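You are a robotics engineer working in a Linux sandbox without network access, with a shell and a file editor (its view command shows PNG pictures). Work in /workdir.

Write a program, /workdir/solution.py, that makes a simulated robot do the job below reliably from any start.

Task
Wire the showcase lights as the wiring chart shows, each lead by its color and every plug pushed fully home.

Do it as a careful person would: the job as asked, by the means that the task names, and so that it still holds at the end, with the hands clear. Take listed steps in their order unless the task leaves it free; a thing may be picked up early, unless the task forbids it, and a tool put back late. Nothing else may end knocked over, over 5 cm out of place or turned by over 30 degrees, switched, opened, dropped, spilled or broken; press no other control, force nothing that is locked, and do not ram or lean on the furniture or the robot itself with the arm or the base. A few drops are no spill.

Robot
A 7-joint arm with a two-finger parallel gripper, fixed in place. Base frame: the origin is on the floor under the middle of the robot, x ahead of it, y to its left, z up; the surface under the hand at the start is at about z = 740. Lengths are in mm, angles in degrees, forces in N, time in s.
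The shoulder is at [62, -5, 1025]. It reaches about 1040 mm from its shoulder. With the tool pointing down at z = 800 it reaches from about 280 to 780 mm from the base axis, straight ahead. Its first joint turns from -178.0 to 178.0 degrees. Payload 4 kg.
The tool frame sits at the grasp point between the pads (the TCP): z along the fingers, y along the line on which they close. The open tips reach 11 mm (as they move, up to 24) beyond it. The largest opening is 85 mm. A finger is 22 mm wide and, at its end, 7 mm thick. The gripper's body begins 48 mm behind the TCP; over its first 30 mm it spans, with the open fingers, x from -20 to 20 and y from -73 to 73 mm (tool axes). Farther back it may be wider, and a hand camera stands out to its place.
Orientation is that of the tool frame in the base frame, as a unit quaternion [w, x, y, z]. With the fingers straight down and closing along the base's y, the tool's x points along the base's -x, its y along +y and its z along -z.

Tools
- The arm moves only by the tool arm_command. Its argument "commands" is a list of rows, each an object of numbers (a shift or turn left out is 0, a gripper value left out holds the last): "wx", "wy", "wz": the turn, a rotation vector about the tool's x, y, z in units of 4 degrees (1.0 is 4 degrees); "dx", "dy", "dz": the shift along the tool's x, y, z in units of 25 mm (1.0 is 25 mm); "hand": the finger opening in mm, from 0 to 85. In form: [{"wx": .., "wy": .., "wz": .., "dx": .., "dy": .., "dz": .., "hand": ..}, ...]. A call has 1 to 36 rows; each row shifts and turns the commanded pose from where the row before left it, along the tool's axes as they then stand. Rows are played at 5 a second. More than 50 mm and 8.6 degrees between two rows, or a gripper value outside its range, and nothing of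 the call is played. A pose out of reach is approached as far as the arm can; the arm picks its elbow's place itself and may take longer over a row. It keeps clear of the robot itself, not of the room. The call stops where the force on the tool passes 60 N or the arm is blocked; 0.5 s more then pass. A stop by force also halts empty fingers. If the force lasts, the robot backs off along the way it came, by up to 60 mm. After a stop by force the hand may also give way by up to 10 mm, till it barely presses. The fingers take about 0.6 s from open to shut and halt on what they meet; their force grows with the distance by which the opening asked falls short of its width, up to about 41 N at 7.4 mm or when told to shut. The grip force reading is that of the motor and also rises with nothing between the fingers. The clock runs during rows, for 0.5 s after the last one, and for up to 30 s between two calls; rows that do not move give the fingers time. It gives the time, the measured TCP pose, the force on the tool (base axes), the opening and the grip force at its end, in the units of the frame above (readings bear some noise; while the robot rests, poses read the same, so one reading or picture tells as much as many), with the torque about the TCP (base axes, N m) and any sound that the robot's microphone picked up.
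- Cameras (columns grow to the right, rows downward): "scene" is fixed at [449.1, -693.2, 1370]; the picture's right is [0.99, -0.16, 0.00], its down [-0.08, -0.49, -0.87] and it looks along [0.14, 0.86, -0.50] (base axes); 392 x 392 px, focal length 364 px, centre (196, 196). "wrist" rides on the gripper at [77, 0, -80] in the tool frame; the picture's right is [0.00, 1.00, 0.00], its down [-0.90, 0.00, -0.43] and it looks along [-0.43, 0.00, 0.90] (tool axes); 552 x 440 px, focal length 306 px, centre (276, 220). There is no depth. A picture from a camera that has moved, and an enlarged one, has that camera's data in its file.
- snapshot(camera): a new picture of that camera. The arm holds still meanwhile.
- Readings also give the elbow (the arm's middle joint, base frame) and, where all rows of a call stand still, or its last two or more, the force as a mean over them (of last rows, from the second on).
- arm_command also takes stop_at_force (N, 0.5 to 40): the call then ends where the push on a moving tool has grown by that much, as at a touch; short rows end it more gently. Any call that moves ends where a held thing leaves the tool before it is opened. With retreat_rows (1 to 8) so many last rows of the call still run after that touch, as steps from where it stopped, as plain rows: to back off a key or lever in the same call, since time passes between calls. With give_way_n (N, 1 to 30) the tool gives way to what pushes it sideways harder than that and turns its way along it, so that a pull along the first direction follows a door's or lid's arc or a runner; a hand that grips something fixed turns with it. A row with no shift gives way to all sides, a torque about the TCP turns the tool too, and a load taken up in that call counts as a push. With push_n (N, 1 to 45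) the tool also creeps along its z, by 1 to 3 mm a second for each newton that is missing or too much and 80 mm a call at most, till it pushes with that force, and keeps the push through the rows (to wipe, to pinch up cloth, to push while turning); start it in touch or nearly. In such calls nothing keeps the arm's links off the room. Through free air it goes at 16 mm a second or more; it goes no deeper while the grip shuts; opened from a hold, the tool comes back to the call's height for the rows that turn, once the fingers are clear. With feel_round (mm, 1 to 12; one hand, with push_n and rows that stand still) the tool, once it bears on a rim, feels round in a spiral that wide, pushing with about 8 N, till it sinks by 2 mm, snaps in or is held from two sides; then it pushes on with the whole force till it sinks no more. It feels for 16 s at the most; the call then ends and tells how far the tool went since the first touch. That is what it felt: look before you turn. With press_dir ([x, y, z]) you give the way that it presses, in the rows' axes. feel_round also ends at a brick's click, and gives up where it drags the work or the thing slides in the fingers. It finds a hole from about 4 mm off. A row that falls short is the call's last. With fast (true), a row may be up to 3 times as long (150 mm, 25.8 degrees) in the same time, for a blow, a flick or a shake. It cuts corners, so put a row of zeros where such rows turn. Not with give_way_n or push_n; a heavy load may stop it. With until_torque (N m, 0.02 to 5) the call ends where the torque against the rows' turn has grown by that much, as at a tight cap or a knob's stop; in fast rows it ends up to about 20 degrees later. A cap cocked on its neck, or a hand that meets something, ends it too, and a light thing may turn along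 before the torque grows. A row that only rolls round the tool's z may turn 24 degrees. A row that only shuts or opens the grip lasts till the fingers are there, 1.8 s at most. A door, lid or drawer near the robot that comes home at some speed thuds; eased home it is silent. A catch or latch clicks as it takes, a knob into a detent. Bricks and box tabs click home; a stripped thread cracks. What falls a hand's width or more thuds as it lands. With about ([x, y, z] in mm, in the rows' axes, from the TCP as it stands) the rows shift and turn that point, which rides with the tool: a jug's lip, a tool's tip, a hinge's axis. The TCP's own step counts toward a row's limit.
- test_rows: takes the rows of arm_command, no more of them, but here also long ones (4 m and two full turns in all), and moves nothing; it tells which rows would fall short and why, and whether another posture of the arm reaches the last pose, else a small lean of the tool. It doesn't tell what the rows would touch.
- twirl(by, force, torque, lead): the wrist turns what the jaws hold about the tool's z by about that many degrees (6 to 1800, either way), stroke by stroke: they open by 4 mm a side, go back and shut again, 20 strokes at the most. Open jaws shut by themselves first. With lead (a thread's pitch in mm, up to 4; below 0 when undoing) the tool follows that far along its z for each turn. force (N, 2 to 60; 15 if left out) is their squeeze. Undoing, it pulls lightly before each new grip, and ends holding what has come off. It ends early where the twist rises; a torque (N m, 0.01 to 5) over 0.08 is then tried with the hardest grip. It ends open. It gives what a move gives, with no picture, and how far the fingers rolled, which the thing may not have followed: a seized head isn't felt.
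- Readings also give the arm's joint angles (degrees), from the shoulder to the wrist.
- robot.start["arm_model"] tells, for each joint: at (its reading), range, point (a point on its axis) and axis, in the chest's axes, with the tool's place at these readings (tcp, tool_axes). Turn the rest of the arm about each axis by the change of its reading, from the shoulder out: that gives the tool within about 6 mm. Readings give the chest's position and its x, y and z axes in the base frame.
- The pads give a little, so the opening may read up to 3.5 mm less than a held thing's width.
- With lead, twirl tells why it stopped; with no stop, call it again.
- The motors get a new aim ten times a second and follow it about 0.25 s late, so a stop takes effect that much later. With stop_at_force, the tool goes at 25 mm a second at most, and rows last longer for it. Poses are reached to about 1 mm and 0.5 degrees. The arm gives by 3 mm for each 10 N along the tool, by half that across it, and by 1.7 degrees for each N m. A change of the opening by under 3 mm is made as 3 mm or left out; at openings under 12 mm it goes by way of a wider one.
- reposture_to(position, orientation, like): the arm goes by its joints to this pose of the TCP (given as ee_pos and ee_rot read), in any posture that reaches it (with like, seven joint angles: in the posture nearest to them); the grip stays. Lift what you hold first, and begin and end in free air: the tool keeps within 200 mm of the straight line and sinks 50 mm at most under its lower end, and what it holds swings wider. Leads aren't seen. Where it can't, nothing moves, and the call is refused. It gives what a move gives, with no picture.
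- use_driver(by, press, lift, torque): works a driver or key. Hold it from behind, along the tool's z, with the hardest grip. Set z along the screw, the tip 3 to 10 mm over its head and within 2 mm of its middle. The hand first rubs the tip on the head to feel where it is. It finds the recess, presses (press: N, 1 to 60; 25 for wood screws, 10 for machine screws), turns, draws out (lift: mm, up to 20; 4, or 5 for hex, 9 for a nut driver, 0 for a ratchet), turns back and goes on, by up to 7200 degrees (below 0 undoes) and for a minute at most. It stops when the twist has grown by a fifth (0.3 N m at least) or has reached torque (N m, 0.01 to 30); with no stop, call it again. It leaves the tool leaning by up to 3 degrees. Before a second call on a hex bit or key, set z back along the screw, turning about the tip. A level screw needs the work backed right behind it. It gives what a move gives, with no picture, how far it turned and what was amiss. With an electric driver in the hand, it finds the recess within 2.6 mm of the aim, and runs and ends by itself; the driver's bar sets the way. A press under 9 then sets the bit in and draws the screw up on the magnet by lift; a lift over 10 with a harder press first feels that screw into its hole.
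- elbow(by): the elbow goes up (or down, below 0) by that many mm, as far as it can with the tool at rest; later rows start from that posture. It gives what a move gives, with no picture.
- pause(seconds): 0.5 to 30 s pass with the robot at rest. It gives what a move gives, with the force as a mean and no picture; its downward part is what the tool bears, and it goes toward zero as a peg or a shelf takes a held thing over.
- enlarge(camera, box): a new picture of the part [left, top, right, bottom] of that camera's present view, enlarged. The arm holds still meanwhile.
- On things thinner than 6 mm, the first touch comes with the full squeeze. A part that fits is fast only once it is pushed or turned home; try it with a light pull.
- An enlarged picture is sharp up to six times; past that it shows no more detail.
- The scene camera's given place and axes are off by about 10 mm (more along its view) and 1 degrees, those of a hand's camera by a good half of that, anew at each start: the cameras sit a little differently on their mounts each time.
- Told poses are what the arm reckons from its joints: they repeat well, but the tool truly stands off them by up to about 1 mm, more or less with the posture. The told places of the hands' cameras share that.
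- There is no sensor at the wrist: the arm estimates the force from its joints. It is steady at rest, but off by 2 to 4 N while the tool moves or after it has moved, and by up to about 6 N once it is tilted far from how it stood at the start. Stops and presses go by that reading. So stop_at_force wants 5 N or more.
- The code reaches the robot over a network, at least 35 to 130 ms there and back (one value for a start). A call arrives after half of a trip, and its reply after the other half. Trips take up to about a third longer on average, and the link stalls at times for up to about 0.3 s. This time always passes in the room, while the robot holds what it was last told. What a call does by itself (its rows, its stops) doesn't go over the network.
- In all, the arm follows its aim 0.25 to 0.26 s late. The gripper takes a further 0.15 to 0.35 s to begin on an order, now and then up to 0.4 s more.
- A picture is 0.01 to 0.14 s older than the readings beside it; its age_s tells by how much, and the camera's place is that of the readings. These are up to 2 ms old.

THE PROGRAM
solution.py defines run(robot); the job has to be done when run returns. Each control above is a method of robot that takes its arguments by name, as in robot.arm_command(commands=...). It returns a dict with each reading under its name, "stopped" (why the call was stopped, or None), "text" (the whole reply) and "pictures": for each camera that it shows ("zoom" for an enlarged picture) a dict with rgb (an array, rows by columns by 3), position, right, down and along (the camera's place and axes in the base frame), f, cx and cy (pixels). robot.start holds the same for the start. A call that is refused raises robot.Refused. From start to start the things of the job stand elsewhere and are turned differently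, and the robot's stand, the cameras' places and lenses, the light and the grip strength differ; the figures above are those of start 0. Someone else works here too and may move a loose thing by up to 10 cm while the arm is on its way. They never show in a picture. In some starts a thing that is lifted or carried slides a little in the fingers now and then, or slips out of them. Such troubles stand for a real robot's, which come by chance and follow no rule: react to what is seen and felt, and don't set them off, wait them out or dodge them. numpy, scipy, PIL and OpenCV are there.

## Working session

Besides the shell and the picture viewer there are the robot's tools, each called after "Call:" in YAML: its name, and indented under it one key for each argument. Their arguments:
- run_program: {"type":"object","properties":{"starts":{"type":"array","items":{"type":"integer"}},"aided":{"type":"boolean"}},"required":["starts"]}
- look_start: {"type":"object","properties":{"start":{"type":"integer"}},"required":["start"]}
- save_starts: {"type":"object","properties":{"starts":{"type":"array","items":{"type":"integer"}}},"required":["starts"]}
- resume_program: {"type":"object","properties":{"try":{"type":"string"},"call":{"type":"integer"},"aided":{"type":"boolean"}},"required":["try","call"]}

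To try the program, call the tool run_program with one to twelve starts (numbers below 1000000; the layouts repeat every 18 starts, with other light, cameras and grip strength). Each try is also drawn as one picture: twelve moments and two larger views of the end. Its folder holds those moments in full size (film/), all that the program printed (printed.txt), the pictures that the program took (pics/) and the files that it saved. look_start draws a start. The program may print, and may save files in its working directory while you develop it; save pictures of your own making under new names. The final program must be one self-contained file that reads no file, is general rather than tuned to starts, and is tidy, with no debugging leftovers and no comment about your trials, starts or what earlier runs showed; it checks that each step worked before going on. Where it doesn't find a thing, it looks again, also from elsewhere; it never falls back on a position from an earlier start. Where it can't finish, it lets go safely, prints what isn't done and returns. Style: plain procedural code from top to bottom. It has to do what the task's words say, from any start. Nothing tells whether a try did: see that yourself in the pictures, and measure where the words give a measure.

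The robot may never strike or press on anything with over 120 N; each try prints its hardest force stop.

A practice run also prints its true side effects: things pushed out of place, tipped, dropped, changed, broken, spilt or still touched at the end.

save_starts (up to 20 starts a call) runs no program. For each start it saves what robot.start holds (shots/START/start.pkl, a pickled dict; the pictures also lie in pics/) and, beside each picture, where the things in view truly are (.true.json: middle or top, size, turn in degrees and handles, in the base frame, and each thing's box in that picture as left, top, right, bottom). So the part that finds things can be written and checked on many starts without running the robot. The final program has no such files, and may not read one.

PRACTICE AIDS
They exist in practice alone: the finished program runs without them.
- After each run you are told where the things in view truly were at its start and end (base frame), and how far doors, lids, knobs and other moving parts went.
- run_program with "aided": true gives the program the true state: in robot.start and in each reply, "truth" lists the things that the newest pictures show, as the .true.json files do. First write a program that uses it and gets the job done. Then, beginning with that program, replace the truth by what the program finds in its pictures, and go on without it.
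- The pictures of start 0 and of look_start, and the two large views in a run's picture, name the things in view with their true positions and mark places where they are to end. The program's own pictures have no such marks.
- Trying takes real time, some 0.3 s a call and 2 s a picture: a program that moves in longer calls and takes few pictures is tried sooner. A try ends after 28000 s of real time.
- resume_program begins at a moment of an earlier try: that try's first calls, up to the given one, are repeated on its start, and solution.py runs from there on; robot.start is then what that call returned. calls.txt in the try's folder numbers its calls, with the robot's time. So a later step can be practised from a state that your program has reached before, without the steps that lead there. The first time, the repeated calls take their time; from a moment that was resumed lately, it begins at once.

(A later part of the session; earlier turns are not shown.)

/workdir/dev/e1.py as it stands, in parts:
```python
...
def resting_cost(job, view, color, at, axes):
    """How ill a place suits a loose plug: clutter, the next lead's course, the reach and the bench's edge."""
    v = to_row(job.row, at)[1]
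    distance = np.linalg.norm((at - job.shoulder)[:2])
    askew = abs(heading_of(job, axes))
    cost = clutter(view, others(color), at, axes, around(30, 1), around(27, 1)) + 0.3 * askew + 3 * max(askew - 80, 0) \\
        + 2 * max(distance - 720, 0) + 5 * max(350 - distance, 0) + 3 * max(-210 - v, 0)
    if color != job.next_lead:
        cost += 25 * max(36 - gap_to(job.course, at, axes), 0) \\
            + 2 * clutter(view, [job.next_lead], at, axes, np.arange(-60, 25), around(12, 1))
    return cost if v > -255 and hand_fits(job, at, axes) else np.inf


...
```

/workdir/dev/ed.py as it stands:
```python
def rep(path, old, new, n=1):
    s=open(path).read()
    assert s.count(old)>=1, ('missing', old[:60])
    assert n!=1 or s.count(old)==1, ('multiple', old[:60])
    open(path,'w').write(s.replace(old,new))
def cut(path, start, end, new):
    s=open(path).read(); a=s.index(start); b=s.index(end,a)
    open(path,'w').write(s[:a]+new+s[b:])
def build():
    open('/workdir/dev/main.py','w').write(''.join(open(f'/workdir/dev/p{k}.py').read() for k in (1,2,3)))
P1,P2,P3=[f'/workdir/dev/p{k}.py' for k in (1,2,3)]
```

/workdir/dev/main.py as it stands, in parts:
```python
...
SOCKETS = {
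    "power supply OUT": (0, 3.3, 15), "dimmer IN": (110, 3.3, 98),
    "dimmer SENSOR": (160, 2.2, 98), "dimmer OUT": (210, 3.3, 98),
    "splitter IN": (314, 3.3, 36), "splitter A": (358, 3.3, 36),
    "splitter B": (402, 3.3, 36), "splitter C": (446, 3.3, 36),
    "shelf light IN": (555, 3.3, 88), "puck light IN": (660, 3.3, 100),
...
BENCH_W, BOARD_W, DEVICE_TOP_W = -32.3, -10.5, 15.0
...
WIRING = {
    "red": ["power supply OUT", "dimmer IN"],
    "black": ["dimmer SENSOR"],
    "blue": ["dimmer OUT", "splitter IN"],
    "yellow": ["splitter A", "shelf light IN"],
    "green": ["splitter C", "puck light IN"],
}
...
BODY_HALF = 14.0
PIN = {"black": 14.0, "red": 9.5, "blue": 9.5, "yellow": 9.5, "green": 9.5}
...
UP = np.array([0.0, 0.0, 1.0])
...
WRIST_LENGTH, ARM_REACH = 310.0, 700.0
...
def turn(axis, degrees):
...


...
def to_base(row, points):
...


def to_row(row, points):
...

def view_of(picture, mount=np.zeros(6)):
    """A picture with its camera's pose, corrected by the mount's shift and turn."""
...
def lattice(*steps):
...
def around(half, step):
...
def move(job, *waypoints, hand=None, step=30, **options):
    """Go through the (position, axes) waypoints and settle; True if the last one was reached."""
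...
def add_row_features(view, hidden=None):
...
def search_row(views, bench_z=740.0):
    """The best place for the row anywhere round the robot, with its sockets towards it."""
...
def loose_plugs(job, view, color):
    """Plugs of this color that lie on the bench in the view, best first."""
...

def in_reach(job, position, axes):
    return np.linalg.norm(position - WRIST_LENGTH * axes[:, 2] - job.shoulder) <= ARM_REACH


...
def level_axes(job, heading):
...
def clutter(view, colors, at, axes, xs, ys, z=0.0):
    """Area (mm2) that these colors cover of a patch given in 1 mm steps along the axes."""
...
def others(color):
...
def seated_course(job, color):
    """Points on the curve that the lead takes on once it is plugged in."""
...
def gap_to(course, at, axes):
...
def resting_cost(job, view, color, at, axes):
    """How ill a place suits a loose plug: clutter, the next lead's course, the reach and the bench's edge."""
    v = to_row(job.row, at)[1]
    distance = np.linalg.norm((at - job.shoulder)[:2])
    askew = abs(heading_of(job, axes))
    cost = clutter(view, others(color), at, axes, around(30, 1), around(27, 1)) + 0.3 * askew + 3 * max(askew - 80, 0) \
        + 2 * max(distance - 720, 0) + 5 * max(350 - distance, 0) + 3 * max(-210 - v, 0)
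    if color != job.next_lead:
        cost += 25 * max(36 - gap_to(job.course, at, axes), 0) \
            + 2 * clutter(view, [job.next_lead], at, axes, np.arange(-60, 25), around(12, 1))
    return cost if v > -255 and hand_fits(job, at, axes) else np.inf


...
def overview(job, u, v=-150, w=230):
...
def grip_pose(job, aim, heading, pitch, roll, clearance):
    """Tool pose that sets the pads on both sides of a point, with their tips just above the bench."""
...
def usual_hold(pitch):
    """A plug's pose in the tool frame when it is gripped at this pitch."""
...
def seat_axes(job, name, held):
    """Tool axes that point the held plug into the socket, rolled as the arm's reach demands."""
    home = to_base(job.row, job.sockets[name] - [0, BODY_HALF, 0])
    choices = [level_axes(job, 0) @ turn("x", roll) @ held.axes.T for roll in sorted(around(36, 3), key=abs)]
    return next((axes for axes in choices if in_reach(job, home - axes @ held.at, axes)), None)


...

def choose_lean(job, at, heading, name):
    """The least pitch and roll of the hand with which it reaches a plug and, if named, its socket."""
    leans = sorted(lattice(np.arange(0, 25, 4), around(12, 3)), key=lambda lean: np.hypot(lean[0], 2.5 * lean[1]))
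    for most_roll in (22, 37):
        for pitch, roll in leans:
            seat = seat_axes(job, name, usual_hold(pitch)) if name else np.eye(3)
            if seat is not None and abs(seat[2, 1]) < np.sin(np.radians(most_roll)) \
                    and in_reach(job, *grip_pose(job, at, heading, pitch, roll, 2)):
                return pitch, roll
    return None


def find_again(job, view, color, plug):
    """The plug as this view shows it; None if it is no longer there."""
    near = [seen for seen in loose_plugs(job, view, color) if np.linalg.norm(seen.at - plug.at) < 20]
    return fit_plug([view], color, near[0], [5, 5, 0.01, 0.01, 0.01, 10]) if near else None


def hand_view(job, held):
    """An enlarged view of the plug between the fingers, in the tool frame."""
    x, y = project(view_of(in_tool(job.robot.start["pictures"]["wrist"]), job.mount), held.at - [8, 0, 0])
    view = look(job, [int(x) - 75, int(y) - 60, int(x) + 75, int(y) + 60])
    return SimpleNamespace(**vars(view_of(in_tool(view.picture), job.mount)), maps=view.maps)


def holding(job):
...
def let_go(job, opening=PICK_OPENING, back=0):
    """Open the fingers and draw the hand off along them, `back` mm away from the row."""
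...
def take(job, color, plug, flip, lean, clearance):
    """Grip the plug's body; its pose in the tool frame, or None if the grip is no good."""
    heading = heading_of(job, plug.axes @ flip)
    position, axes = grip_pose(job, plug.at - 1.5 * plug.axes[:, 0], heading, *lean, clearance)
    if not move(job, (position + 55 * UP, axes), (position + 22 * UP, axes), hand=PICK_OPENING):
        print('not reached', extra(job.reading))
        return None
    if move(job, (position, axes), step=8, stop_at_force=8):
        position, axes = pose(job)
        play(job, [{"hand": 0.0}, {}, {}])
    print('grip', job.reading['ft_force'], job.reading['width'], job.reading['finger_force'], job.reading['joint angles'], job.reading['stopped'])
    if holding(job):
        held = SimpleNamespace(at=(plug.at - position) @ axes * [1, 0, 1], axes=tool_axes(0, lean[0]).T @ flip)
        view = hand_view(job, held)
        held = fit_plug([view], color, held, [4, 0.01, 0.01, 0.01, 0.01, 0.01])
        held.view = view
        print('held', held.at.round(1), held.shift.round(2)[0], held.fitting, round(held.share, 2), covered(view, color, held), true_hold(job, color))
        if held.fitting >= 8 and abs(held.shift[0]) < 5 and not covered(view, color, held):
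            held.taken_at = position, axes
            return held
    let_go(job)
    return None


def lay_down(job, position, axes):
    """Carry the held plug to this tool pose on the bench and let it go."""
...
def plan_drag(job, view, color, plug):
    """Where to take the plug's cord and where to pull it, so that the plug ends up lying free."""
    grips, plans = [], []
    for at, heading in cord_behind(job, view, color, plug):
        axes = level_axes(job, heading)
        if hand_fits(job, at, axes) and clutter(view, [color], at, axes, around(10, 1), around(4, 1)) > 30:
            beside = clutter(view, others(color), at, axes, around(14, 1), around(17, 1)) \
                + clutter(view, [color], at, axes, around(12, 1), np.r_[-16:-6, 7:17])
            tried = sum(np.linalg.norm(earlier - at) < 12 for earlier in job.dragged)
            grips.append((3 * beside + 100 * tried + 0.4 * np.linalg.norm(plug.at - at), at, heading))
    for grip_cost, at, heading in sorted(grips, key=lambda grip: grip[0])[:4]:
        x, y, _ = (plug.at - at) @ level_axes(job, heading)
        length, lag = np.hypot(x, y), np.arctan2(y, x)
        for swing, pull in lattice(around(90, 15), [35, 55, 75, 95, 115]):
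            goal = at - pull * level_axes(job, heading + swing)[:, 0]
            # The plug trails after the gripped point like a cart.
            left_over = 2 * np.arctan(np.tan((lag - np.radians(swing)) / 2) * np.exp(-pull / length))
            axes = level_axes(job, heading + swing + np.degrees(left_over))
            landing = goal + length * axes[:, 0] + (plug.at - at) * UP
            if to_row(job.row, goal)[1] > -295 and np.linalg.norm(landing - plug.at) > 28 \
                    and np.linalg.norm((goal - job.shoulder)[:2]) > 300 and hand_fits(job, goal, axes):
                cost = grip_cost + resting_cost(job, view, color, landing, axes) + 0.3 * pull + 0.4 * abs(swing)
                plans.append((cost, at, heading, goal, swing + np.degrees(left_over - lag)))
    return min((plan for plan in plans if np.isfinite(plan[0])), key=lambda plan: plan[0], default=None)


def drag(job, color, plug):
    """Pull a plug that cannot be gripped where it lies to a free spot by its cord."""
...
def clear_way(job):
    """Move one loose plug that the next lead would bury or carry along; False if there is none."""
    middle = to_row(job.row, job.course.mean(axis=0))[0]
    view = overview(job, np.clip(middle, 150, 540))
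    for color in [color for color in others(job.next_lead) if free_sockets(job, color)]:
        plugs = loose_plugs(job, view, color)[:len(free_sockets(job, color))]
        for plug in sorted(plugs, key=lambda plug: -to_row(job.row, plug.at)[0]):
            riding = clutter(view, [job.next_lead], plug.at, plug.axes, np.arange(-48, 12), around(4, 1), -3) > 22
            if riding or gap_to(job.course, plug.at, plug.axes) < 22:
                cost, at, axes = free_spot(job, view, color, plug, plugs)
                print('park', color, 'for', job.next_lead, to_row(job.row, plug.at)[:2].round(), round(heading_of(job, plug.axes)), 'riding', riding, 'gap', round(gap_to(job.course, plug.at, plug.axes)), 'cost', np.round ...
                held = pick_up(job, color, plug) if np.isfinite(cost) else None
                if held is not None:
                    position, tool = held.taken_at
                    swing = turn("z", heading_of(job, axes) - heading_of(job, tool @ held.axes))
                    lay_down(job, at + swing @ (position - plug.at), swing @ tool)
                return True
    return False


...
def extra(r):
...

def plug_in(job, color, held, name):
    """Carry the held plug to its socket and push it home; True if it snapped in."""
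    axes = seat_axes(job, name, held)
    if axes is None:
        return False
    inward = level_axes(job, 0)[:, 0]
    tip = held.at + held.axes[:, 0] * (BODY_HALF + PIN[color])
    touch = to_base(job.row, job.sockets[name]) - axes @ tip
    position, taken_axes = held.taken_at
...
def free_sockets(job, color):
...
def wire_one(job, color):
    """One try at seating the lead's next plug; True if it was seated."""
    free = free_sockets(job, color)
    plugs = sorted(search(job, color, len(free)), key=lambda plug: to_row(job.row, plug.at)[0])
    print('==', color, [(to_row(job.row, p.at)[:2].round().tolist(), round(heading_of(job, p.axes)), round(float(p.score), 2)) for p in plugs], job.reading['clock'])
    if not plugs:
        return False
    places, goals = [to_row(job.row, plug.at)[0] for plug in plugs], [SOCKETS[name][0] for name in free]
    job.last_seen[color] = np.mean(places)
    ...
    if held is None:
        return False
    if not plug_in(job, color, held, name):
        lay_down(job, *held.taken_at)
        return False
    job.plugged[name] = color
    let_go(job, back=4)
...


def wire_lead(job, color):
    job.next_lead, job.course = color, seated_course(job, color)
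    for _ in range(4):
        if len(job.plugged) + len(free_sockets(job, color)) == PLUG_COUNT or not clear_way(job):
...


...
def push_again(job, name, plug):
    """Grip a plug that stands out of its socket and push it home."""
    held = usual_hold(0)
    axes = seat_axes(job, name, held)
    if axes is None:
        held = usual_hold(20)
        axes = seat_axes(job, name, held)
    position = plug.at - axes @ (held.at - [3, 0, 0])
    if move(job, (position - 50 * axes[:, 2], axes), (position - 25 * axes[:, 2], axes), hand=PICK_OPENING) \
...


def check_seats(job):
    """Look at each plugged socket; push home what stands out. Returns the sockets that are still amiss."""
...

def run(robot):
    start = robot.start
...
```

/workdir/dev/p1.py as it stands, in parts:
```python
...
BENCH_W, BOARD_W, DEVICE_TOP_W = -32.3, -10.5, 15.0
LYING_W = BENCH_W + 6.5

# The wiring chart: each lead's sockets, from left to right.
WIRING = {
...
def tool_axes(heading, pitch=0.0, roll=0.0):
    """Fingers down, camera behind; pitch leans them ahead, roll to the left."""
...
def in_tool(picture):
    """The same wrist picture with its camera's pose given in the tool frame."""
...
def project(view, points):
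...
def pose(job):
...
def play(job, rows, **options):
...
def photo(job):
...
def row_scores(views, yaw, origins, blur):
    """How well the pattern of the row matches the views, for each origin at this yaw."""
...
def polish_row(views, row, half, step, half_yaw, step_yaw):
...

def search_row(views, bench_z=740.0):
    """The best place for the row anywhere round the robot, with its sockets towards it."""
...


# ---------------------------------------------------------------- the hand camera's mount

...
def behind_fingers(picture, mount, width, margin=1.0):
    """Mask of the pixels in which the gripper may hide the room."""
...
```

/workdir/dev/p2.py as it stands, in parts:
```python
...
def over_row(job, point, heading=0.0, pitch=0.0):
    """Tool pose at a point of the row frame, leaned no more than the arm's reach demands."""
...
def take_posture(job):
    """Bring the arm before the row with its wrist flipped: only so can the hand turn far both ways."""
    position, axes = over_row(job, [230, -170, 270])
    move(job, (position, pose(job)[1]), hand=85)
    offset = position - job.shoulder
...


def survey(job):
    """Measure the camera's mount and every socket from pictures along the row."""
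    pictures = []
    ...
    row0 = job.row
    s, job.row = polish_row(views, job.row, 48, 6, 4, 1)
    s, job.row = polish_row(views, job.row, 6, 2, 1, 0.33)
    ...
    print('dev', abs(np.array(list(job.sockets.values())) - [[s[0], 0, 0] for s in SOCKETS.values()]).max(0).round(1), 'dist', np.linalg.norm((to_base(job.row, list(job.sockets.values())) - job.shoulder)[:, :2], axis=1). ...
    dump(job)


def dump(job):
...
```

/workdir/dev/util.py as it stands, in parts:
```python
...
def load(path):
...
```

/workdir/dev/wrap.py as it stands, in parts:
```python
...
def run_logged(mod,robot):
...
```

View /workdir/view/a.png

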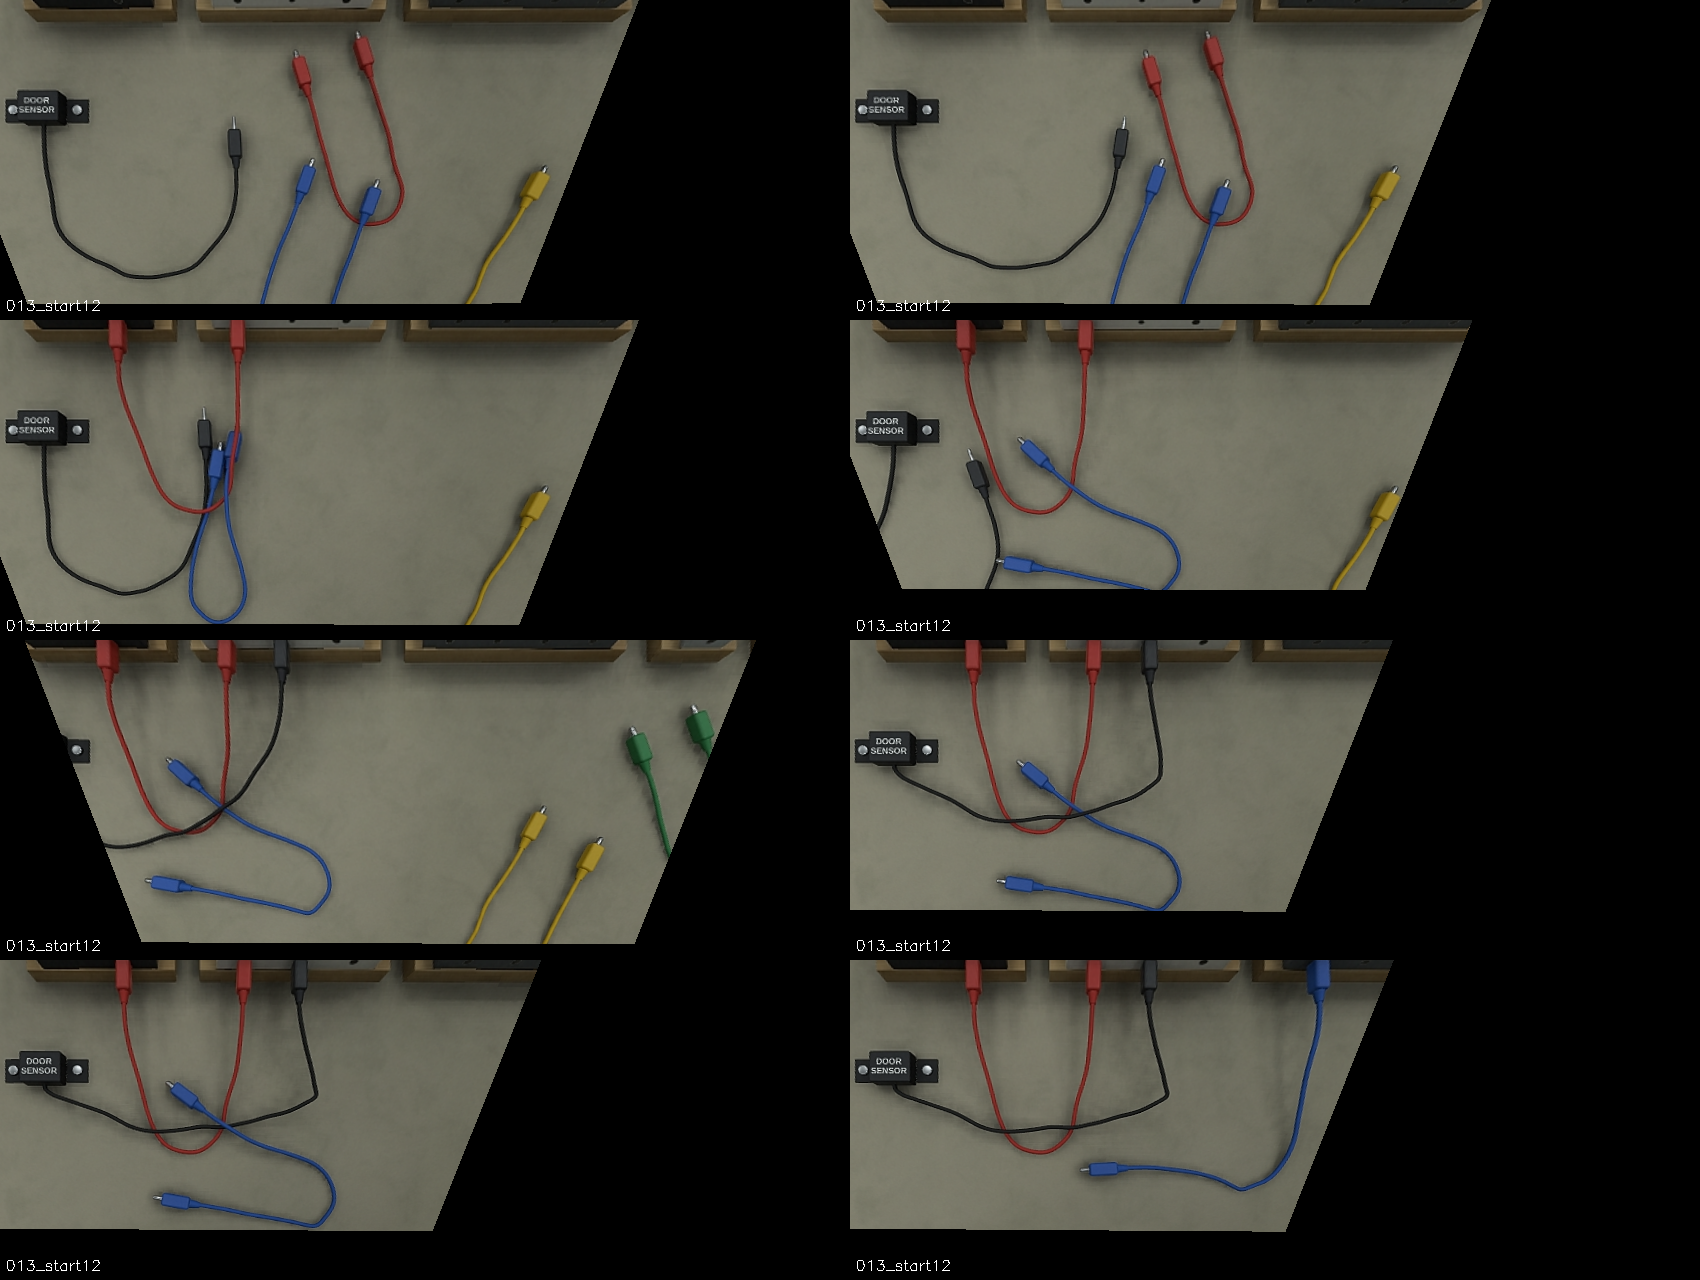

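```bash
cd /workdir && cat > dev/e3.py <<'E'
import sys; sys.path.insert(0,'dev')
from ed import *
rep(P1,'''    "black": ["dimmer SENSOR"],
    "blue": ["dimmer OUT", "splitter IN"],
''','''    "blue": ["dimmer OUT", "splitter IN"],
    "black": ["dimmer SENSOR"],
''')
rep(P3,"np.arange(-48, 12), around(4, 1), -3) > 22","np.arange(-48, 0), around(9, 1), -3) > 28")
rep(P3,'''    v = to_row(job.row, at)[1]
    distance''','''    u, v, _ = to_row(job.row, at)
    distance''')
rep(P3,'''        cost += 25 * max(36 - gap_to(job.course, at, axes), 0) \\
''','''        cost += 25 * max(36 - gap_to(job.course, at, axes), 0) + sum(70 for left, right in job.swept if left < u < right) \\
''')
rep(P3,'''    middle = to_row(job.row, job.course.mean(axis=0))[0]
    view = overview(job, np.clip(middle, 150, 540))
''','''    goals = [SOCKETS[name][0] for name in WIRING[job.next_lead]]
    view = overview(job, np.clip(np.mean(goals), 150, 540))
    places = [to_row(job.row, plug.at)[0] for plug in loose_plugs(job, view, job.next_lead)[:len(goals)]]
    job.swept = [(u - 25, goals[0]) for u in sorted(places)[:1]] + [(goals[-1], u + 25) for u in sorted(places)[-1:]]
''')
rep(P3,'''                cost = grip_cost + resting_cost(job, view, color, landing, axes) + 0.3 * pull + 0.4 * abs(swing)
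''','''                across = clutter(view, others(color), goal, level_axes(job, heading + swing), np.arange(-15, pull), around(8, 1))
                cost = grip_cost + resting_cost(job, view, color, landing, axes) + 2 * across + 0.3 * pull + 0.4 * abs(swing)
''')
rep(P3,'''    if not plug_in(job, color, held, name):
        lay_down(job, *held.taken_at)
        return False
''','''    carried = carry(job, held, color, name)
    if not (carried and plug_in(job, held, color, name)):
        snagged = holding(job) and not carried
        lay_down(job, *held.taken_at)
        if snagged:
            drag(job, color, plug)
        return False
''')
cut(P3,"def plug_in(","    view = hand_view(job, held)\n    seen",'''def touch_pose(job, held, color, name):
    """Tool pose at which the held plug's tip is at the socket's mouth."""
    axes = seat_axes(job, name, held)
    tip = held.at + held.axes[:, 0] * (BODY_HALF + PIN[color])
    return to_base(job.row, job.sockets[name]) - axes @ tip, axes


def carry(job, held, color, name):
    """Bring the held plug before its socket; False if it slipped out or its cord caught."""
    touch, axes = touch_pose(job, held, color, name)
    inward = level_axes(job, 0)[:, 0]
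    position, taken_axes = held.taken_at
    if not move(job, (position + 48 * UP, taken_axes), (touch - 45 * inward + 25 * UP, axes),
                (touch - 12 * inward + 12 * UP, axes), (touch - 10 * inward, axes), step=20, stop_at_force=10):
        print('carry stopped', job.reading['width'], job.reading['ft_force'], extra(job.reading))
        return False
    return True


def plug_in(job, held, color, name):
    """Push the carried plug home, if it still sits right in the fingers; True if it snapped in."""
    touch, axes = touch_pose(job, held, color, name)
    inward = level_axes(job, 0)[:, 0]
''')
rep(P3,'''    """Tool axes that point the held plug into the socket, rolled as the arm's reach demands."""
    home = to_base(job.row, job.sockets[name] - [0, BODY_HALF, 0])
    choices = [level_axes(job, 0) @ turn("x", roll) @ held.axes.T for roll in sorted(around(36, 3), key=abs)]
    return next((axes for axes in choices if in_reach(job, home - axes @ held.at, axes)), None)
''','''    """Tool axes that point the held plug into the socket, rolled as the arm's reach demands."""
    home = to_base(job.row, job.sockets[name] - [0, BODY_HALF, 0])
    choices = [level_axes(job, 0) @ turn("x", roll) @ held.axes.T for roll in sorted(around(36, 3), key=abs)]
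    return min(choices, key=lambda axes: max(wrist_distance(job, home - axes @ held.at, axes), ARM_REACH))
''')
rep(P2,'''def in_reach(job, position, axes):
    return np.linalg.norm(position - WRIST_LENGTH * axes[:, 2] - job.shoulder) <= ARM_REACH
''','''def wrist_distance(job, position, axes):
    return np.linalg.norm(position - WRIST_LENGTH * axes[:, 2] - job.shoulder)


def in_reach(job, position, axes):
    return wrist_distance(job, position, axes) <= ARM_REACH
''')
cut(P3,"def choose_lean","def find_again",'''def seat_in_reach(job, name, pitch, most_roll):
    held = usual_hold(pitch)
    axes = seat_axes(job, name, held)
    position = to_base(job.row, job.sockets[name] - [0, BODY_HALF, 0]) - axes @ held.at
    return in_reach(job, position, axes) and abs(axes[2, 1]) < np.sin(np.radians(most_roll))


def choose_lean(job, at, heading, name):
    """The least pitch and roll of the hand with which it reaches a plug and, if named, its socket."""
    leans = sorted(lattice(np.arange(0, 25, 4), around(12, 3)), key=lambda lean: np.hypot(lean[0], 2.5 * lean[1]))
    for most_roll in (22, 37):
        for pitch, roll in leans:
            if in_reach(job, *grip_pose(job, at, heading, pitch, roll, 2)) \\
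                    and (name is None or seat_in_reach(job, name, pitch, most_roll)):
                return pitch, roll
    return None


''')
rep(P3,'''    held = usual_hold(0)
    axes = seat_axes(job, name, held)
    if axes is None:
        held = usual_hold(20)
        axes = seat_axes(job, name, held)
''','''    held = usual_hold(next((pitch for pitch in range(0, 24, 4) if seat_in_reach(job, name, pitch, 22)), 24))
    axes = seat_axes(job, name, held)
''')
rep(P3,'''    job.next_lead, job.course = color, seated_course(job, color)
''','''    job.next_lead, job.course, job.swept = color, seated_course(job, color), []
''')
build()
E
python dev/e3.py && cat > dev/t19.py <<'E'
import sys,pickle,glob,time; sys.path.insert(0,'dev')
from main import *
for d in sorted(glob.glob('shots/*'),key=lambda d:int(d.split('/')[1])):
    if len(sys.argv)>1 and int(d.split('/')[1])<int(sys.argv[1]): continue
    s=pickle.load(open(d+'/start.pkl','rb')); t=time.time()
    v=add_row_features(view_of(s['pictures']['scene']))
    sc,row=search_row([v])
    others_=[]
    print(d,round(sc,2),row.round(),round(time.time()-t,1))
E
python dev/t19.py; grep -h "coarse\|\] fit" runs/01[123]*/log.txt | cut -c1-200 | head -24
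```

```text
shots/0 0.82 [459. 418. 772.  44.] 1.4
shots/1 0.77 [414. 413. 772.  45.] 2.0
shots/2 0.72 [421. 479. 772.  44.] 1.3
shots/3 0.77 [367. 477. 772.  46.] 1.2
shots/4 0.77 [434. 438. 772.  44.] 1.6
shots/5 0.75 [544.  44. 772.   0.] 1.8
shots/6 0.82 [438. 484. 772.  45.] 1.4
shots/7 0.83 [477. 409. 772.  45.] 1.4
shots/8 0.85 [441. 398. 772.  45.] 1.5
shots/9 0.85 [ 88. 539. 772.  91.] 1.7
shots/10 0.82 [460. 430. 772.  44.] 1.5
shots/11 0.75 [370. 439. 772.  45.] 1.4
shots/12 0.8 [470. 412. 772.  46.] 1.5
shots/13 0.84 [422. 490. 772.  45.] 1.3
shots/14 0.79 [430. 403. 772.  45.] 1.5
shots/15 0.82 [539. -36. 772.   1.] 1.6
shots/16 0.81 [485. 409. 772.  45.] 1.7
shots/17 0.85 [450. 386. 772.  46.] 1.4
[21] coarse [413.6 413.4 772.3  45. ] [424.9 414.7 772.3  44.7] 0.52 [-2.58  1.58 -5.17  0.    0.    0.  ] 0.42
[21] fit [425.63 412.07 772.17  45.16] [-2.58  1.66 -5.17  0.01 -0.15 -0.4 ] [2, 2, 3, 2, 3, 4, 3, 3, 3, 2] [27.   27.    0.03  0.12] [74.5, 16.4, 47.4, 116.8, 158.1, -44.1, 30.4]
[21] coarse [420.7 478.8 772.3  44. ] [423.  481.2 772.3  45. ] 0.5 [ 0.58 -2.17  4.59  0.    0.    0.  ] 0.48
[21] fit [426.17 481.62 773.13  44.98] [ 0.83 -2.5   4.83 -0.17 -0.    0.33] [2, 3, 4, 3, 3, 4, 4, 3, 4, 2] [32.   32.    0.02  0.08] [82.8, 24.4, 52.6, 108.6, 152.2, -49.1, 27.0]
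[21] coarse [366.6 477.  772.3  46. ] [352.3 480.8 772.3  45. ] 0.52 [-2.33  5.58 -0.33  0.    0.    0.  ] 0.44
[21] fit [356.41 482.46 771.1   44.89] [-2.08  5.17 -0.25 -0.22  0.01  0.35] [1, 3, 3, 3, 4, 4, 3, 3, 4, 2] [30.   30.    0.04  0.14] [97.5, 22.8, 64.2, 115.2, 149.7, -47.9, 28.3]
[21] coarse [433.6 437.8 772.3  44. ] [429.9 412.1 772.3  45. ] 0.5 [ 0.08  3.67 -4.09  0.    0.    0.  ] 0.43
[21] fit [426.67 411.61 771.83  45.05] [ 0.17  4.84 -4.5   0.65 -0.11 -0.21] [2, 4, 4, 3, 2, 4, 3, 4, 3, 2] [31.   31.    0.03  0.12] [76.6, 21.2, 50.4, 111.9, 153.9, -47.0, 31.1]
[21] coarse [544.   44.  772.3   0. ] [537.8  42.  772.3  -0.3] 0.54 [4.83 0.92 5.67 0.   0.   0.  ] 0.51
[21] fit [540.94  40.72 772.64   0.02] [ 4.58 -0.58  6.25 -0.85  0.08 -0.11] [1, 3, 4, 3, 3, 4, 3, 3, 3, 2] [29.   29.    0.03  0.12] [44.8, 9.3, 62.1, 125.8, 163.3, -41.6, 27.9]
[21] coarse [438.  484.3 772.3  45. ] [424.1 480.4 772.3  45. ] 0.51 [1.08 3.08 4.   0.   0.   0.  ] 0.37
[21] fit [426.06 483.14 771.93  45.  ] [ 0.5   2.17  3.84 -0.5   0.46  0.45] [1, 4, 5, 4, 3, 4, 2, 3, 3, 2] [31.   31.    0.04  0.11] [77.2, 25.5, 48.1, 105.6, 152.5, -49.6, 28.2]
[21] coarse [459.9 430.  772.3  44. ] [458.7 446.8 772.3  44.3] 0.48 [ 4.25 -0.09 -4.33  0.    0.    0.  ] 0.45
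[21] fit [460.78 446.57 772.35  45.02] [ 3.92 -1.16 -3.84 -0.51  0.05 -0.2 ] [1, 4, 4, 2, 3, 4, 4, 2, 3, 1] [28.   28.    0.03  0.15] [67.2, 21.8, 43.0, 108.9, 155.7, -47.5, 31.9]
[21] coarse [370.  439.3 772.3  45. ] [388.9 444.1 772.3  45.3] 0.49 [ 0.   -1.83 -5.67  0.    0.    0.  ] 0.33
[21] fit [391.84 447.52 771.78  44.86] [-0.33 -2.   -6.   -0.1   0.46  0.72] [2, 2, 3, 1, 4, 4, 4, 4, 4, 2] [30.   30.    0.04  0.2 ] [94.9, 17.5, 62.2, 119.4, 155.5, -44.7, 26.2]
[21] coarse [469.9 411.9 772.3  46. ] [455.6 447.7 772.3  45. ] 0.52 [ 8.33 -0.75  7.    0.    0.    0.  ] 0.52
[21] fit [460.08 446.98 772.68  45.02] [ 9.17 -1.    7.25 -0.14 -0.38  0.02] [1, 4, 3, 4, 3, 4, 4, 4, 4, 3] [34.   34.    0.03  0.08] [60.4, 21.3, 38.7, 108.1, 157.2, -47.7, 35.7]
[21] coarse [422.1 490.1 772.3  45. ] [418.1 476.2 772.3  45. ] 0.53 [-5.17  3.25  0.17  0.    0.    0.  ] 0.48
[21] fit [425.06 481.37 771.81  45.07] [-4.67  0.92  0.91 -1.2  -0.17  0.27] [2, 3, 4, 3, 3, 4, 3, 3, 3, 2] [30.   30.    0.02  0.06] [82.2, 25.5, 51.7, 107.0, 151.7, -49.6, 26.9]
[21] coarse [429.5 402.7 772.3  45. ] [420.3 411.5 772.3  45.3] 0.49 [ 2.92  3.92 -4.75  0.    0.    0.  ] 0.37
[21] fit [425.36 411.8  770.85  45.1 ] [ 3.92  4.25 -5.08  0.15 -0.25  0.52] [1, 2, 3, 2, 3, 3, 3, 2, 3, 2] [24.   24.    0.04  0.11] [68.0, 16.7, 43.1, 115.5, 159.2, -44.4, 31.9]
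[21] coarse [538.8 -36.  772.3   1. ] [538.1  -6.  772.3  -0. ] 0.52 [ 2.33  2.09 -7.25  0.    0.    0.  ] 0.43
[21] fit [542.08  -9.05 772.86   0.06] [ 2.42  1.75 -7.25 -0.22  0.02  0.2 ] [1, 4, 3, 4, 3, 4, 4, 3, 4, 3] [33.   33.    0.04  0.11] [12.0, 10.2, 43.4, 122.5, 161.8, -42.8, 44.1]
```

```bash
cd /workdir && cat > dev/e4.py <<'E'
import sys; sys.path.insert(0,'dev')
from ed import *
cut(P1,"def search_row","# ---------------------------------------------------------------- the hand camera",'''def search_row(view):
    """The best place for the row anywhere round the robot, with its sockets towards it."""
    places = lattice(np.arange(-620, 100, 16.0), np.arange(400, 760, 12.0), [BENCH_Z - BENCH_W])
    found = []
    for yaw in np.arange(-180, 180, 3.0):
        origins = places @ turn("z", yaw - 90).T
        middles = project(view, origins + turn("z", yaw - 90) @ [300, 0, 0])
        origins = origins[((middles > 0) & (middles < view.rgb.shape[1::-1])).all(1)]
        if len(origins):
            scores = row_scores([view], yaw, origins, 2)
            found.append((scores.max(), np.r_[origins[scores.argmax()], yaw]))
    found.sort(key=lambda f: -f[0])
    polished = [polish_row([view], row, 16, 4, 3, 1) for _, row in found[:6]]
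    return max(polished, key=lambda f: f[0], default=(0.0, None))


''')
rep(P1,"LYING_W = BENCH_W + 6.5\n","LYING_W = BENCH_W + 6.5\nBENCH_Z = 740.0\n")
rep(P2,'''    position, axes = over_row(job, [230, -170, 270])
''','''    if job.reading["joint angles"][5] < 0:
        return
    position, axes = over_row(job, [230, -170, 270])
''')
rep(P2,'''    """Measure the camera's mount and every socket from pictures along the row."""''','''    """Measure the camera's mount and the sockets from pictures along the row; True if they were seen."""''')
rep(P2,"polish_row(views, job.row, 48, 6, 4, 1)","polish_row(views, job.row, 66, 6, 4, 1)")
rep(P2,'''    dump(job)

''','''    job.wrist_view = view_of(in_tool(pictures[0]), job.mount)
    dump(job)
    return sum(counts.values()) >= 15 and sum(count > 0 for count in counts.values()) >= 8


def find_sockets(job):
    """Find the row in the scene picture, else by looking round with the hand, and survey it."""
    view = add_row_features(view_of(job.robot.start["pictures"]["scene"]))
    for azimuth in (0, -35, 0, 35, 70, 35, 0):
        job.mount = np.zeros(6)
        job.sockets = {name: np.array([socket[0], 0.0, 0.0]) for name, socket in SOCKETS.items()}
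        score, job.row = search_row(view)
        print('row', round(score, 2), job.row)
        if score > 0.55:
            take_posture(job)
            if survey(job):
                return True
        move(job, (job.shoulder + turn("z", azimuth) @ [450, 0, 60], tool_axes(azimuth, 35)), hand=85)
        picture = photo(job)
        view = add_row_features(view_of(picture), behind_fingers(picture, np.zeros(6), 85, margin=12))
    return False

''')
rep(P3,'''project(view_of(in_tool(job.robot.start["pictures"]["wrist"]), job.mount), held.at''','''project(job.wrist_view, held.at''')
s=open(P3).read(); s=s[:s.index("def run(robot)")]+'''def wire_all(job):
    """Wire lead after lead, in further rounds for what is left; returns the sockets that are still amiss."""
    for _ in range(5):
        for color in WIRING:
            if free_sockets(job, color):
                wire_lead(job, color)
        amiss = check_seats(job)
        print('amiss', amiss)
        if not amiss:
            break
    overview(job, 330)
    return amiss


def run(robot):
    start = robot.start
    joints = start["arm_model"]["point"]
    job = SimpleNamespace(robot=robot, reading=start, socket_sd=1.0, plugged={}, last_seen={}, dragged=[],
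                          shoulder=np.array(start["chest position"]) + [joints[0][0], joints[0][1], joints[1][2]])
    if not find_sockets(job):
        print("Not done: the sockets were not found, so no lead is plugged in.")
        return
    try:
        amiss = wire_all(job)
    except robot.Refused as refusal:
        let_go(job)
        print("The robot refused a call:", refusal)
        amiss = [name for color in WIRING for name in free_sockets(job, color)]
    print("Not done: no plug is fully home in " + ", ".join(amiss) if amiss else "All leads are plugged in.", job.reading['clock'])
'''
open(P3,'w').write(s)
build()
E
python dev/e4.py && sed -i 's/search_row(\[v\])/search_row(v)/' dev/t19.py && cat > solution.py <<'E'
import sys
sys.path.insert(0,'/workdir/dev')
import wrap, main
import numpy as np
from types import SimpleNamespace
def run(robot):
    m=main
    # experiment: blind scene camera, and plugs only partly pushed
    real_search=m.search_row; n=[0]
    def search(view):
        n[0]+=1
        return (0.0,None) if n[0]==1 else real_search(view)
    m.search_row=search
    real_push=m.push; forces=[5,9,3,13]
    def push(job,**o):
        if forces:
            f=forces.pop(0); inward=m.level_axes(job,0)[:,0]@m.pose(job)[1]
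            m.play(job,[{}]*12,push_n=f,press_dir=inward.tolist())
            m.print('weak',f,m.to_row(job.row,m.pose(job)[0]).round(1),m.extra(job.reading))
            m.play(job,[{}]*6,push_n=1,press_dir=inward.tolist())
            return True
        return real_push(job,**o)
    m.push=push
    def wire_all(job):
        for color in ('red','blue'): m.wire_lead(job,color)
        m.print(m.check_seats(job)); m.print(m.check_seats(job)); m.overview(job,200)
        return []
    m.wire_all=wire_all
    wrap.run_logged(main,robot)
E
```

```text
(no output)
```

Call:
run_program:
  starts: [3,15]
  aided: true

```text
start 3: the program ran to its end; ended at 260 s after 132 calls; force stops 0; side effects: none; picture: runs/014_start3/film.png
truly, at the start (base frame, mm): red lead middle [290.0, 202.0, 744.0]; red plug middle [341.0, 293.0, 746.0], turned -48.0 degrees; red plug middle [385.0, 245.0, 746.0], turned -48.0 degrees; blue lead middle [410.0, 191.0, 744.0]; blue plug middle [438.0, 291.0, 746.0], turned -33.0 degrees; blue plug middle [491.0, 256.0, 746.0], turned -33.0 degrees; yellow lead middle [463.0, 99.0, 744.0]; yellow plug middle [559.0, 141.0, 746.0], turned -84.0 degrees; yellow plug middle [566.0, 78.0, 746.0], turned -84.0 degrees; green lead middle [514.0, -74.0, 743.0]; green plug middle [602.0, -19.0, 746.0], turned -76.0 degrees; green plug middle [618.0, -81.0, 746.0], turned -76.0 degrees; sensor lead middle [207.0, 349.0, 743.0]; black plug middle [336.0, 357.0, 746.0], turned -46.0 degrees; wiring chart middle [609.0, 536.0, 873.0], turned -39.0 degrees
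truly, at the end (base frame, mm): red lead middle [318.0, 315.0, 745.0]; red plug middle [311.0, 419.0, 746.0], turned -23.0 degrees; red plug middle [405.0, 391.0, 746.0], turned -32.0 degrees; blue lead middle [467.0, 185.0, 750.0]; blue plug middle [462.0, 290.0, 746.0], turned -25.0 degrees; blue plug middle [567.0, 250.0, 770.0], turned -45.0 degrees; yellow lead middle [463.0, 99.0, 744.0]; yellow plug middle [559.0, 141.0, 746.0], turned -84.0 degrees; yellow plug middle [566.0, 78.0, 746.0], turned -84.0 degrees; green lead middle [514.0, -74.0, 743.0]; green plug middle [602.0, -19.0, 746.0], turned -76.0 degrees; green plug middle [618.0, -81.0, 746.0], turned -76.0 degrees; sensor lead middle [208.0, 349.0, 743.0]; black plug middle [336.0, 357.0, 746.0], turned -46.0 degrees; wiring chart middle [609.0, 536.0, 873.0], turned -39.0 degrees

start 15: the program ran to its end; ended at 276 s after 145 calls; force stops 0; side effects: none; picture: runs/014_start15/film.png
truly, at the start (base frame, mm): red lead middle [378.0, -198.0, 744.0]; red plug middle [450.0, -122.0, 746.0], turned -62.0 degrees; red plug middle [481.0, -179.0, 746.0], turned -62.0 degrees; blue lead middle [332.0, -278.0, 744.0]; blue plug middle [429.0, -240.0, 747.0], turned -86.0 degrees; blue plug middle [433.0, -304.0, 746.0], turned -87.0 degrees; yellow lead middle [418.0, -556.0, 744.0]; yellow plug middle [475.0, -469.0, 746.0], turned -51.0 degrees; yellow plug middle [516.0, -519.0, 746.0], turned -51.0 degrees; green lead middle [225.0, -467.0, 740.0]; green plug middle [326.0, -446.0, 746.0], turned -96.0 degrees; green plug middle [319.0, -510.0, 746.0], turned -96.0 degrees; sensor lead middle [354.0, 1.0, 743.0]; black plug middle [464.0, -70.0, 746.0], turned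 -86.0 degrees
truly, at the end (base frame, mm): red lead middle [414.0, -129.0, 749.0]; red plug middle [527.0, -120.0, 770.0], turned -90.0 degrees; red plug middle [492.0, -172.0, 746.0], turned -91.0 degrees; blue lead middle [409.0, -298.0, 749.0]; blue plug middle [470.0, -208.0, 746.0], turned -61.0 degrees; blue plug middle [528.0, -324.0, 770.0], turned -90.0 degrees; yellow lead middle [418.0, -556.0, 744.0]; yellow plug middle [475.0, -469.0, 746.0], turned -51.0 degrees; yellow plug middle [516.0, -519.0, 746.0], turned -51.0 degrees; green lead middle [225.0, -467.0, 740.0]; green plug middle [326.0, -446.0, 746.0], turned -96.0 degrees; green plug middle [319.0, -510.0, 746.0], turned -96.0 degrees; sensor lead middle [354.0, 1.0, 743.0]; black plug middle [464.0, -70.0, 746.0], turned -86.0 degrees
```

Call:
save_starts:
  starts: [100,101,102,103,104,105,106,107,108,109,110,111,112,113,114,115,116,117,118,119]

```text
shots/100: start.pkl, pics/000_scene.true.json, pics/000_wrist.true.json
shots/101: start.pkl, pics/000_scene.true.json, pics/000_wrist.true.json
shots/102: start.pkl, pics/000_scene.true.json, pics/000_wrist.true.json
shots/103: start.pkl, pics/000_scene.true.json, pics/000_wrist.true.json
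shots/104: start.pkl, pics/000_scene.true.json, pics/000_wrist.true.json
shots/105: start.pkl, pics/000_scene.true.json, pics/000_wrist.true.json
shots/106: start.pkl, pics/000_scene.true.json, pics/000_wrist.true.json
shots/107: start.pkl, pics/000_scene.true.json, pics/000_wrist.true.json
shots/108: start.pkl, pics/000_scene.true.json, pics/000_wrist.true.json
shots/109: start.pkl, pics/000_scene.true.json, pics/000_wrist.true.json
shots/110: start.pkl, pics/000_scene.true.json, pics/000_wrist.true.json
shots/111: start.pkl, pics/000_scene.true.json, pics/000_wrist.true.json
shots/112: start.pkl, pics/000_scene.true.json, pics/000_wrist.true.json
shots/113: start.pkl, pics/000_scene.true.json, pics/000_wrist.true.json
shots/114: start.pkl, pics/000_scene.true.json, pics/000_wrist.true.json
shots/115: start.pkl, pics/000_scene.true.json, pics/000_wrist.true.json
shots/116: start.pkl, pics/000_scene.true.json, pics/000_wrist.true.json
shots/117: start.pkl, pics/000_scene.true.json, pics/000_wrist.true.json
shots/118: start.pkl, pics/000_scene.true.json, pics/000_wrist.true.json
shots/119: start.pkl, pics/000_scene.true.json, pics/000_wrist.true.json
```

```bash
cd /workdir && for s in 3 15; do grep -v "posture\|straight\|home\|hover\|grip\|held\|carried" runs/014_start$s/log.txt | cut -c1-210; done; python dev/t19.py 100 | cut -c1-60 | paste - - 
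```

```text
[0] row 0.0 None
[2] row 0.59 [342.49442695 481.49343131 772.3         45.        ]
[23] coarse [342.5 481.5 772.3  45. ] [351.8 480.7 772.3  44.7] 0.5 [-2.25  5.58 -0.34  0.    0.    0.  ] 0.46
[23] fit [356.51 482.34 771.25  44.9 ] [-1.92  5.08 -0.25 -0.25 -0.03  0.38] [2, 2, 3, 1, 4, 4, 3, 3, 2, 2] [26.   26.    0.04  0.12] [100.6, 19.1, 60.2, 117.3, 155.9, -44.8, 18.0]
[23] dev [0.2 0.1 0.2] dist 763.0
[27] == red [([124.0, -143.0], 0, 0.99), ([189.0, -145.0], 0, 0.99)] 65.6
[36] before [-0.4 -2.4 -0.1] touch [  0.2 -24.9  19.9]
[37] weak 5 [ -0.4 -22.   18.6] ['mean force: [-1.55, -3.24, -1.64]']
[42] == red [([5.0, -23.0], 10, 0.99)] 98.5
[46] drag red 34 [ 11. -63. -29.] 5 [  16. -118.  -29.] -2
[48] at cord [ 1.  -0.5  0.5] [-0.9, 0.3, 1.5] None
[50] dragged 2.3 [0.0, -0.3, -0.4] None
[54] == red [([186.0, -139.0], -50, 0.99)] 120.7
[63] before [ 0.8 -2.1 -0.7] touch [110.  -24.3  22.3]
[64] weak 9 [109.9 -20.6  20.9] ['mean force: [-5.52, -4.99, 0.93]']
[71] == blue [([193.0, -74.0], 10, 0.98), ([256.0, -61.0], 10, 0.99)] 155.9
[80] before [ 0.7 -2.  -0.1] touch [210.  -25.4  20. ]
[81] weak 3 [209.9 -23.7  18.6] ['mean force: [-1.02, -1.53, -1.22]']
[86] == blue [([218.0, -28.0], -10, 0.99)] 183.6
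[90] drag blue 30 [210. -69. -29.] -12 [ 202. -103.  -29.] -1
[92] at cord [0.1 0.6 0.3] [1.2, -1.0, 4.5] None
[94] dragged 2.3 [1.8, -0.7, 0.0] None
[98] == blue [([257.0, -59.0], 0, 1.0)] 205.2
[107] before [ 0.2 -1.5  0.3] touch [314.  -23.8  18.8]
[108] weak 13 [313.9 -18.   18. ] ['mean force: [-6.84, -6.91, 1.19]']
[113] seated power supply OUT [0. 0. 0. 0. 0. 0.] 0 0.0 top 0 ('err', [62.7, 12.6, 25.4], -22, 'tilt', 90, 'z', 746.0)
[115] seated dimmer IN [ 0.19  2.97  0.   -3.1   0.   -0.62] 1 0.01 top 0 ('err', [15.8, -11.1, 25.3], -13, 'tilt', 90, 'z', 746.0)
[117] seated dimmer OUT [0. 0. 0. 0. 0. 0.] 0 0.0 top 0 ('err', [46.8, 0.7, 25.2], -19, 'tilt', 90, 'z', 746.0)
[119] seated splitter IN [-4.89 -0.34  0.   -0.15  0.    0.17] 78 0.85 top 117 ('err', [6.4, -0.8, 2.2], -1, 'tilt', 94, 'z', 769.0)
[123] pushed {} [313.9 -17.8  21.2] [ -5.4 -25.4   9.8] 248.7 ['mean force: [-17.23, -11.18, 8.27]', 'heard: snap']
[128] seated splitter IN [ 0.19  0.03  0.    0.5  -0.   -0.03] 65 0.71 top 117 ('err', [0.8, -0.8, 1.2], 0, 'tilt', 94, 'z', 770.0)
[128] ['power supply OUT', 'dimmer IN', 'dimmer OUT', 'dimmer SENSOR', 'splitter A', 'shelf light IN', 'splitter C', 'puck light IN']
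[130] seated splitter IN [-0.04  0.11  0.    0.47 -0.   -0.02] 66 0.72 top 117 ('err', [0.8, -0.8, 1.2], 0, 'tilt', 94, 'z', 770.0)
[130] ['power supply OUT', 'dimmer IN', 'dimmer OUT', 'dimmer SENSOR', 'splitter A', 'shelf light IN', 'splitter C', 'puck light IN']
[132] All leads are plugged in. 259.8
[132] real time 162
[0] row 0.0 None
[2] row 0.35 [671.63653018 343.93065085 772.3        -21.        ]
[4] row 0.67 [540.98619564  -5.3540566  772.3          0.        ]
[25] coarse [541.   -5.4 772.3   0. ] [540.8  -7.4 772.3  -0.3] 0.52 [ 2.33  2.09 -7.17  0.    0.    0.  ] 0.43
[25] fit [541.81  -9.13 772.71   0.1 ] [ 2.42  1.83 -7.09 -0.19  0.01  0.17] [2, 3, 4, 3, 4, 4, 3, 4, 4, 2] [33.   33.    0.04  0.09] [33.4, 10.9, 61.1, 124.6, 159.3, -42.8, 40.9]
[25] dev [0.1 0.1 0.1] dist 825.0
[29] == red [([112.0, -91.0], 30, 0.99), ([169.0, -60.0], 30, 0.98)] 64.9
[38] before [-0.3 -1.7  0.4] touch [  0.  -24.6  19.5]
[39] weak 5 [  0.5 -21.4  18.4] ['mean force: [-3.44, -1.73, -1.95]']
[44] == red [([-0.0, -21.0], 10, 0.99)] 95.7
[48] drag red 34 [  5. -61. -29.] 4 [   9. -116.  -29.] -2
[50] at cord [-0.4  0.3  0.3] [0.0, -2.0, 0.4] None
[52] dragged 2.3 [-0.7, -0.5, -1.8] None
[56] == red [([4.0, -74.0], 20, 0.98)] 117.7
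[65] before [-0.5 -2.  -0.3] touch [110.  -24.3  19.3]
[66] weak 9 [110.5 -18.8  18.6] ['mean force: [-6.79, -0.37, -0.03]']
[73] == blue [([229.0, -111.0], 0, 1.0), ([294.0, -107.0], 0, 0.99)] 152.3
[82] before [ 0.1 -1.7 -0.1] touch [209.9 -24.8  19.6]
[83] weak 3 [210.5 -22.5  18.9] ['mean force: [-1.58, -1.68, -1.89]']
[88] == blue [([208.0, -21.0], -20, 0.98)] 180.4
[92] drag blue 41 [196. -61. -29.] -18 [ 193. -116.  -29.] 11
[94] at cord [ 0.2 -0.2 -0. ] [-0.3, -0.4, -1.5] None
[96] dragged 2.3 [1.1, 0.0, -0.8] None
[100] == blue [([298.0, -99.0], -30, 0.98)] 202.1
[109] before [-0.7 -1.5  0.1] touch [314.  -25.9  20.3]
[110] weak 13 [314.5 -19.8  18.7] ['mean force: [-10.95, 0.02, 0.62]']
[115] seated power supply OUT [0. 0. 0. 0. 0. 0.] 0 0.0 top 0 ('err', [5.7, 109.8, 3.6], 2, 'tilt', 94, 'z', 769.0)
[117] seated dimmer IN [-4.98  0.99  0.   -0.46  0.   -1.61] 78 0.85 top 117 ('err', [5.7, -0.2, 3.7], 2, 'tilt', 94, 'z', 769.0)
[121] pushed {} [110.3 -16.6  20.5] [  2.2 -24.5   9.9] 241.3 ['mean force: [-19.78, -2.25, 7.45]', 'heard: snap']
[126] seated dimmer IN [ 0.13  0.31  0.   -0.71  0.   -0.16] 78 0.84 top 117 ('err', [0.7, 0.8, 2.7], 0, 'tilt', 94, 'z', 770.0)
[128] seated dimmer OUT [0. 0. 0. 0. 0. 0.] 0 0.0 top 0 ('err', [57.9, -11.2, 26.6], -27, 'tilt', 90, 'z', 746.0)
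[130] seated splitter IN [-4.51  0.2   0.   -0.64 -0.    0.01] 77 0.84 top 117 ('err', [5.2, 0.8, 2.7], 0, 'tilt', 94, 'z', 770.0)
[134] pushed {} [314.7 -17.3  20.6] [ -3.7 -24.    6.3] 261.0 ['mean force: [-19.82, 2.38, 5.38]', 'heard: snap']
[139] seated splitter IN [ 0.26  0.33  0.   -0.5  -0.   -0.26] 63 0.68 top 117 ('err', [0.2, 0.8, 2.7], 0, 'tilt', 93, 'z', 770.0)
[139] ['power supply OUT', 'dimmer OUT', 'dimmer SENSOR', 'splitter A', 'shelf light IN', 'splitter C', 'puck light IN']
[141] seated dimmer IN [-0.22  0.19  0.   -1.01  0.   -0.31] 78 0.84 top 117 ('err', [0.7, 0.8, 2.7], 0, 'tilt', 94, 'z', 770.0)
[143] seated splitter IN [ 0.28  0.34  0.   -0.69 -0.   -0.43] 66 0.71 top 117 ('err', [0.2, 0.8, 2.7], 0, 'tilt', 93, 'z', 770.0)
[143] ['power supply OUT', 'dimmer OUT', 'dimmer SENSOR', 'splitter A', 'shelf light IN', 'splitter C', 'puck light IN']
[145] All leads are plugged in. 275.9
[145] real time 170
shots/100 0.83 [438. 478. 772.  45.] 1.4	shots/101 0.76 [402. 485. 772.  44.] 1.6
shots/102 0.76 [465. 430. 772.  45.] 1.5	shots/103 0.81 [411. 493. 772.  46.] 1.4
shots/104 0.74 [418. 410. 772.  45.] 1.7	shots/105 0.79 [520.  -5. 772.   1.] 1.6
shots/106 0.81 [482. 427. 772.  44.] 1.0	shots/107 0.56 [453. 383. 772.  47.] 0.9
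shots/108 0.83 [461. 374. 772.  44.] 1.4	shots/109 0.81 [422. 405. 772.  45.] 1.9
shots/110 0.71 [433. 472. 772.  45.] 1.7	shots/111 0.73 [359. 520. 772.  44.] 1.3
shots/112 0.78 [459. 449. 772.  44.] 1.9	shots/113 0.82 [534.  32. 772.   1.] 1.5
shots/114 0.76 [432. 470. 772.  45.] 1.7	shots/115 0.83 [500. 393. 772.  46.] 1.4
shots/116 0.86 [465. 354. 772.  44.] 1.5	shots/117 0.78 [ 68. 549. 772.  89.] 1.9
shots/118 0.78 [472. 458. 772.  45.] 1.0	shots/119 0.8 [370. 400. 772.  46.] 1.2
```

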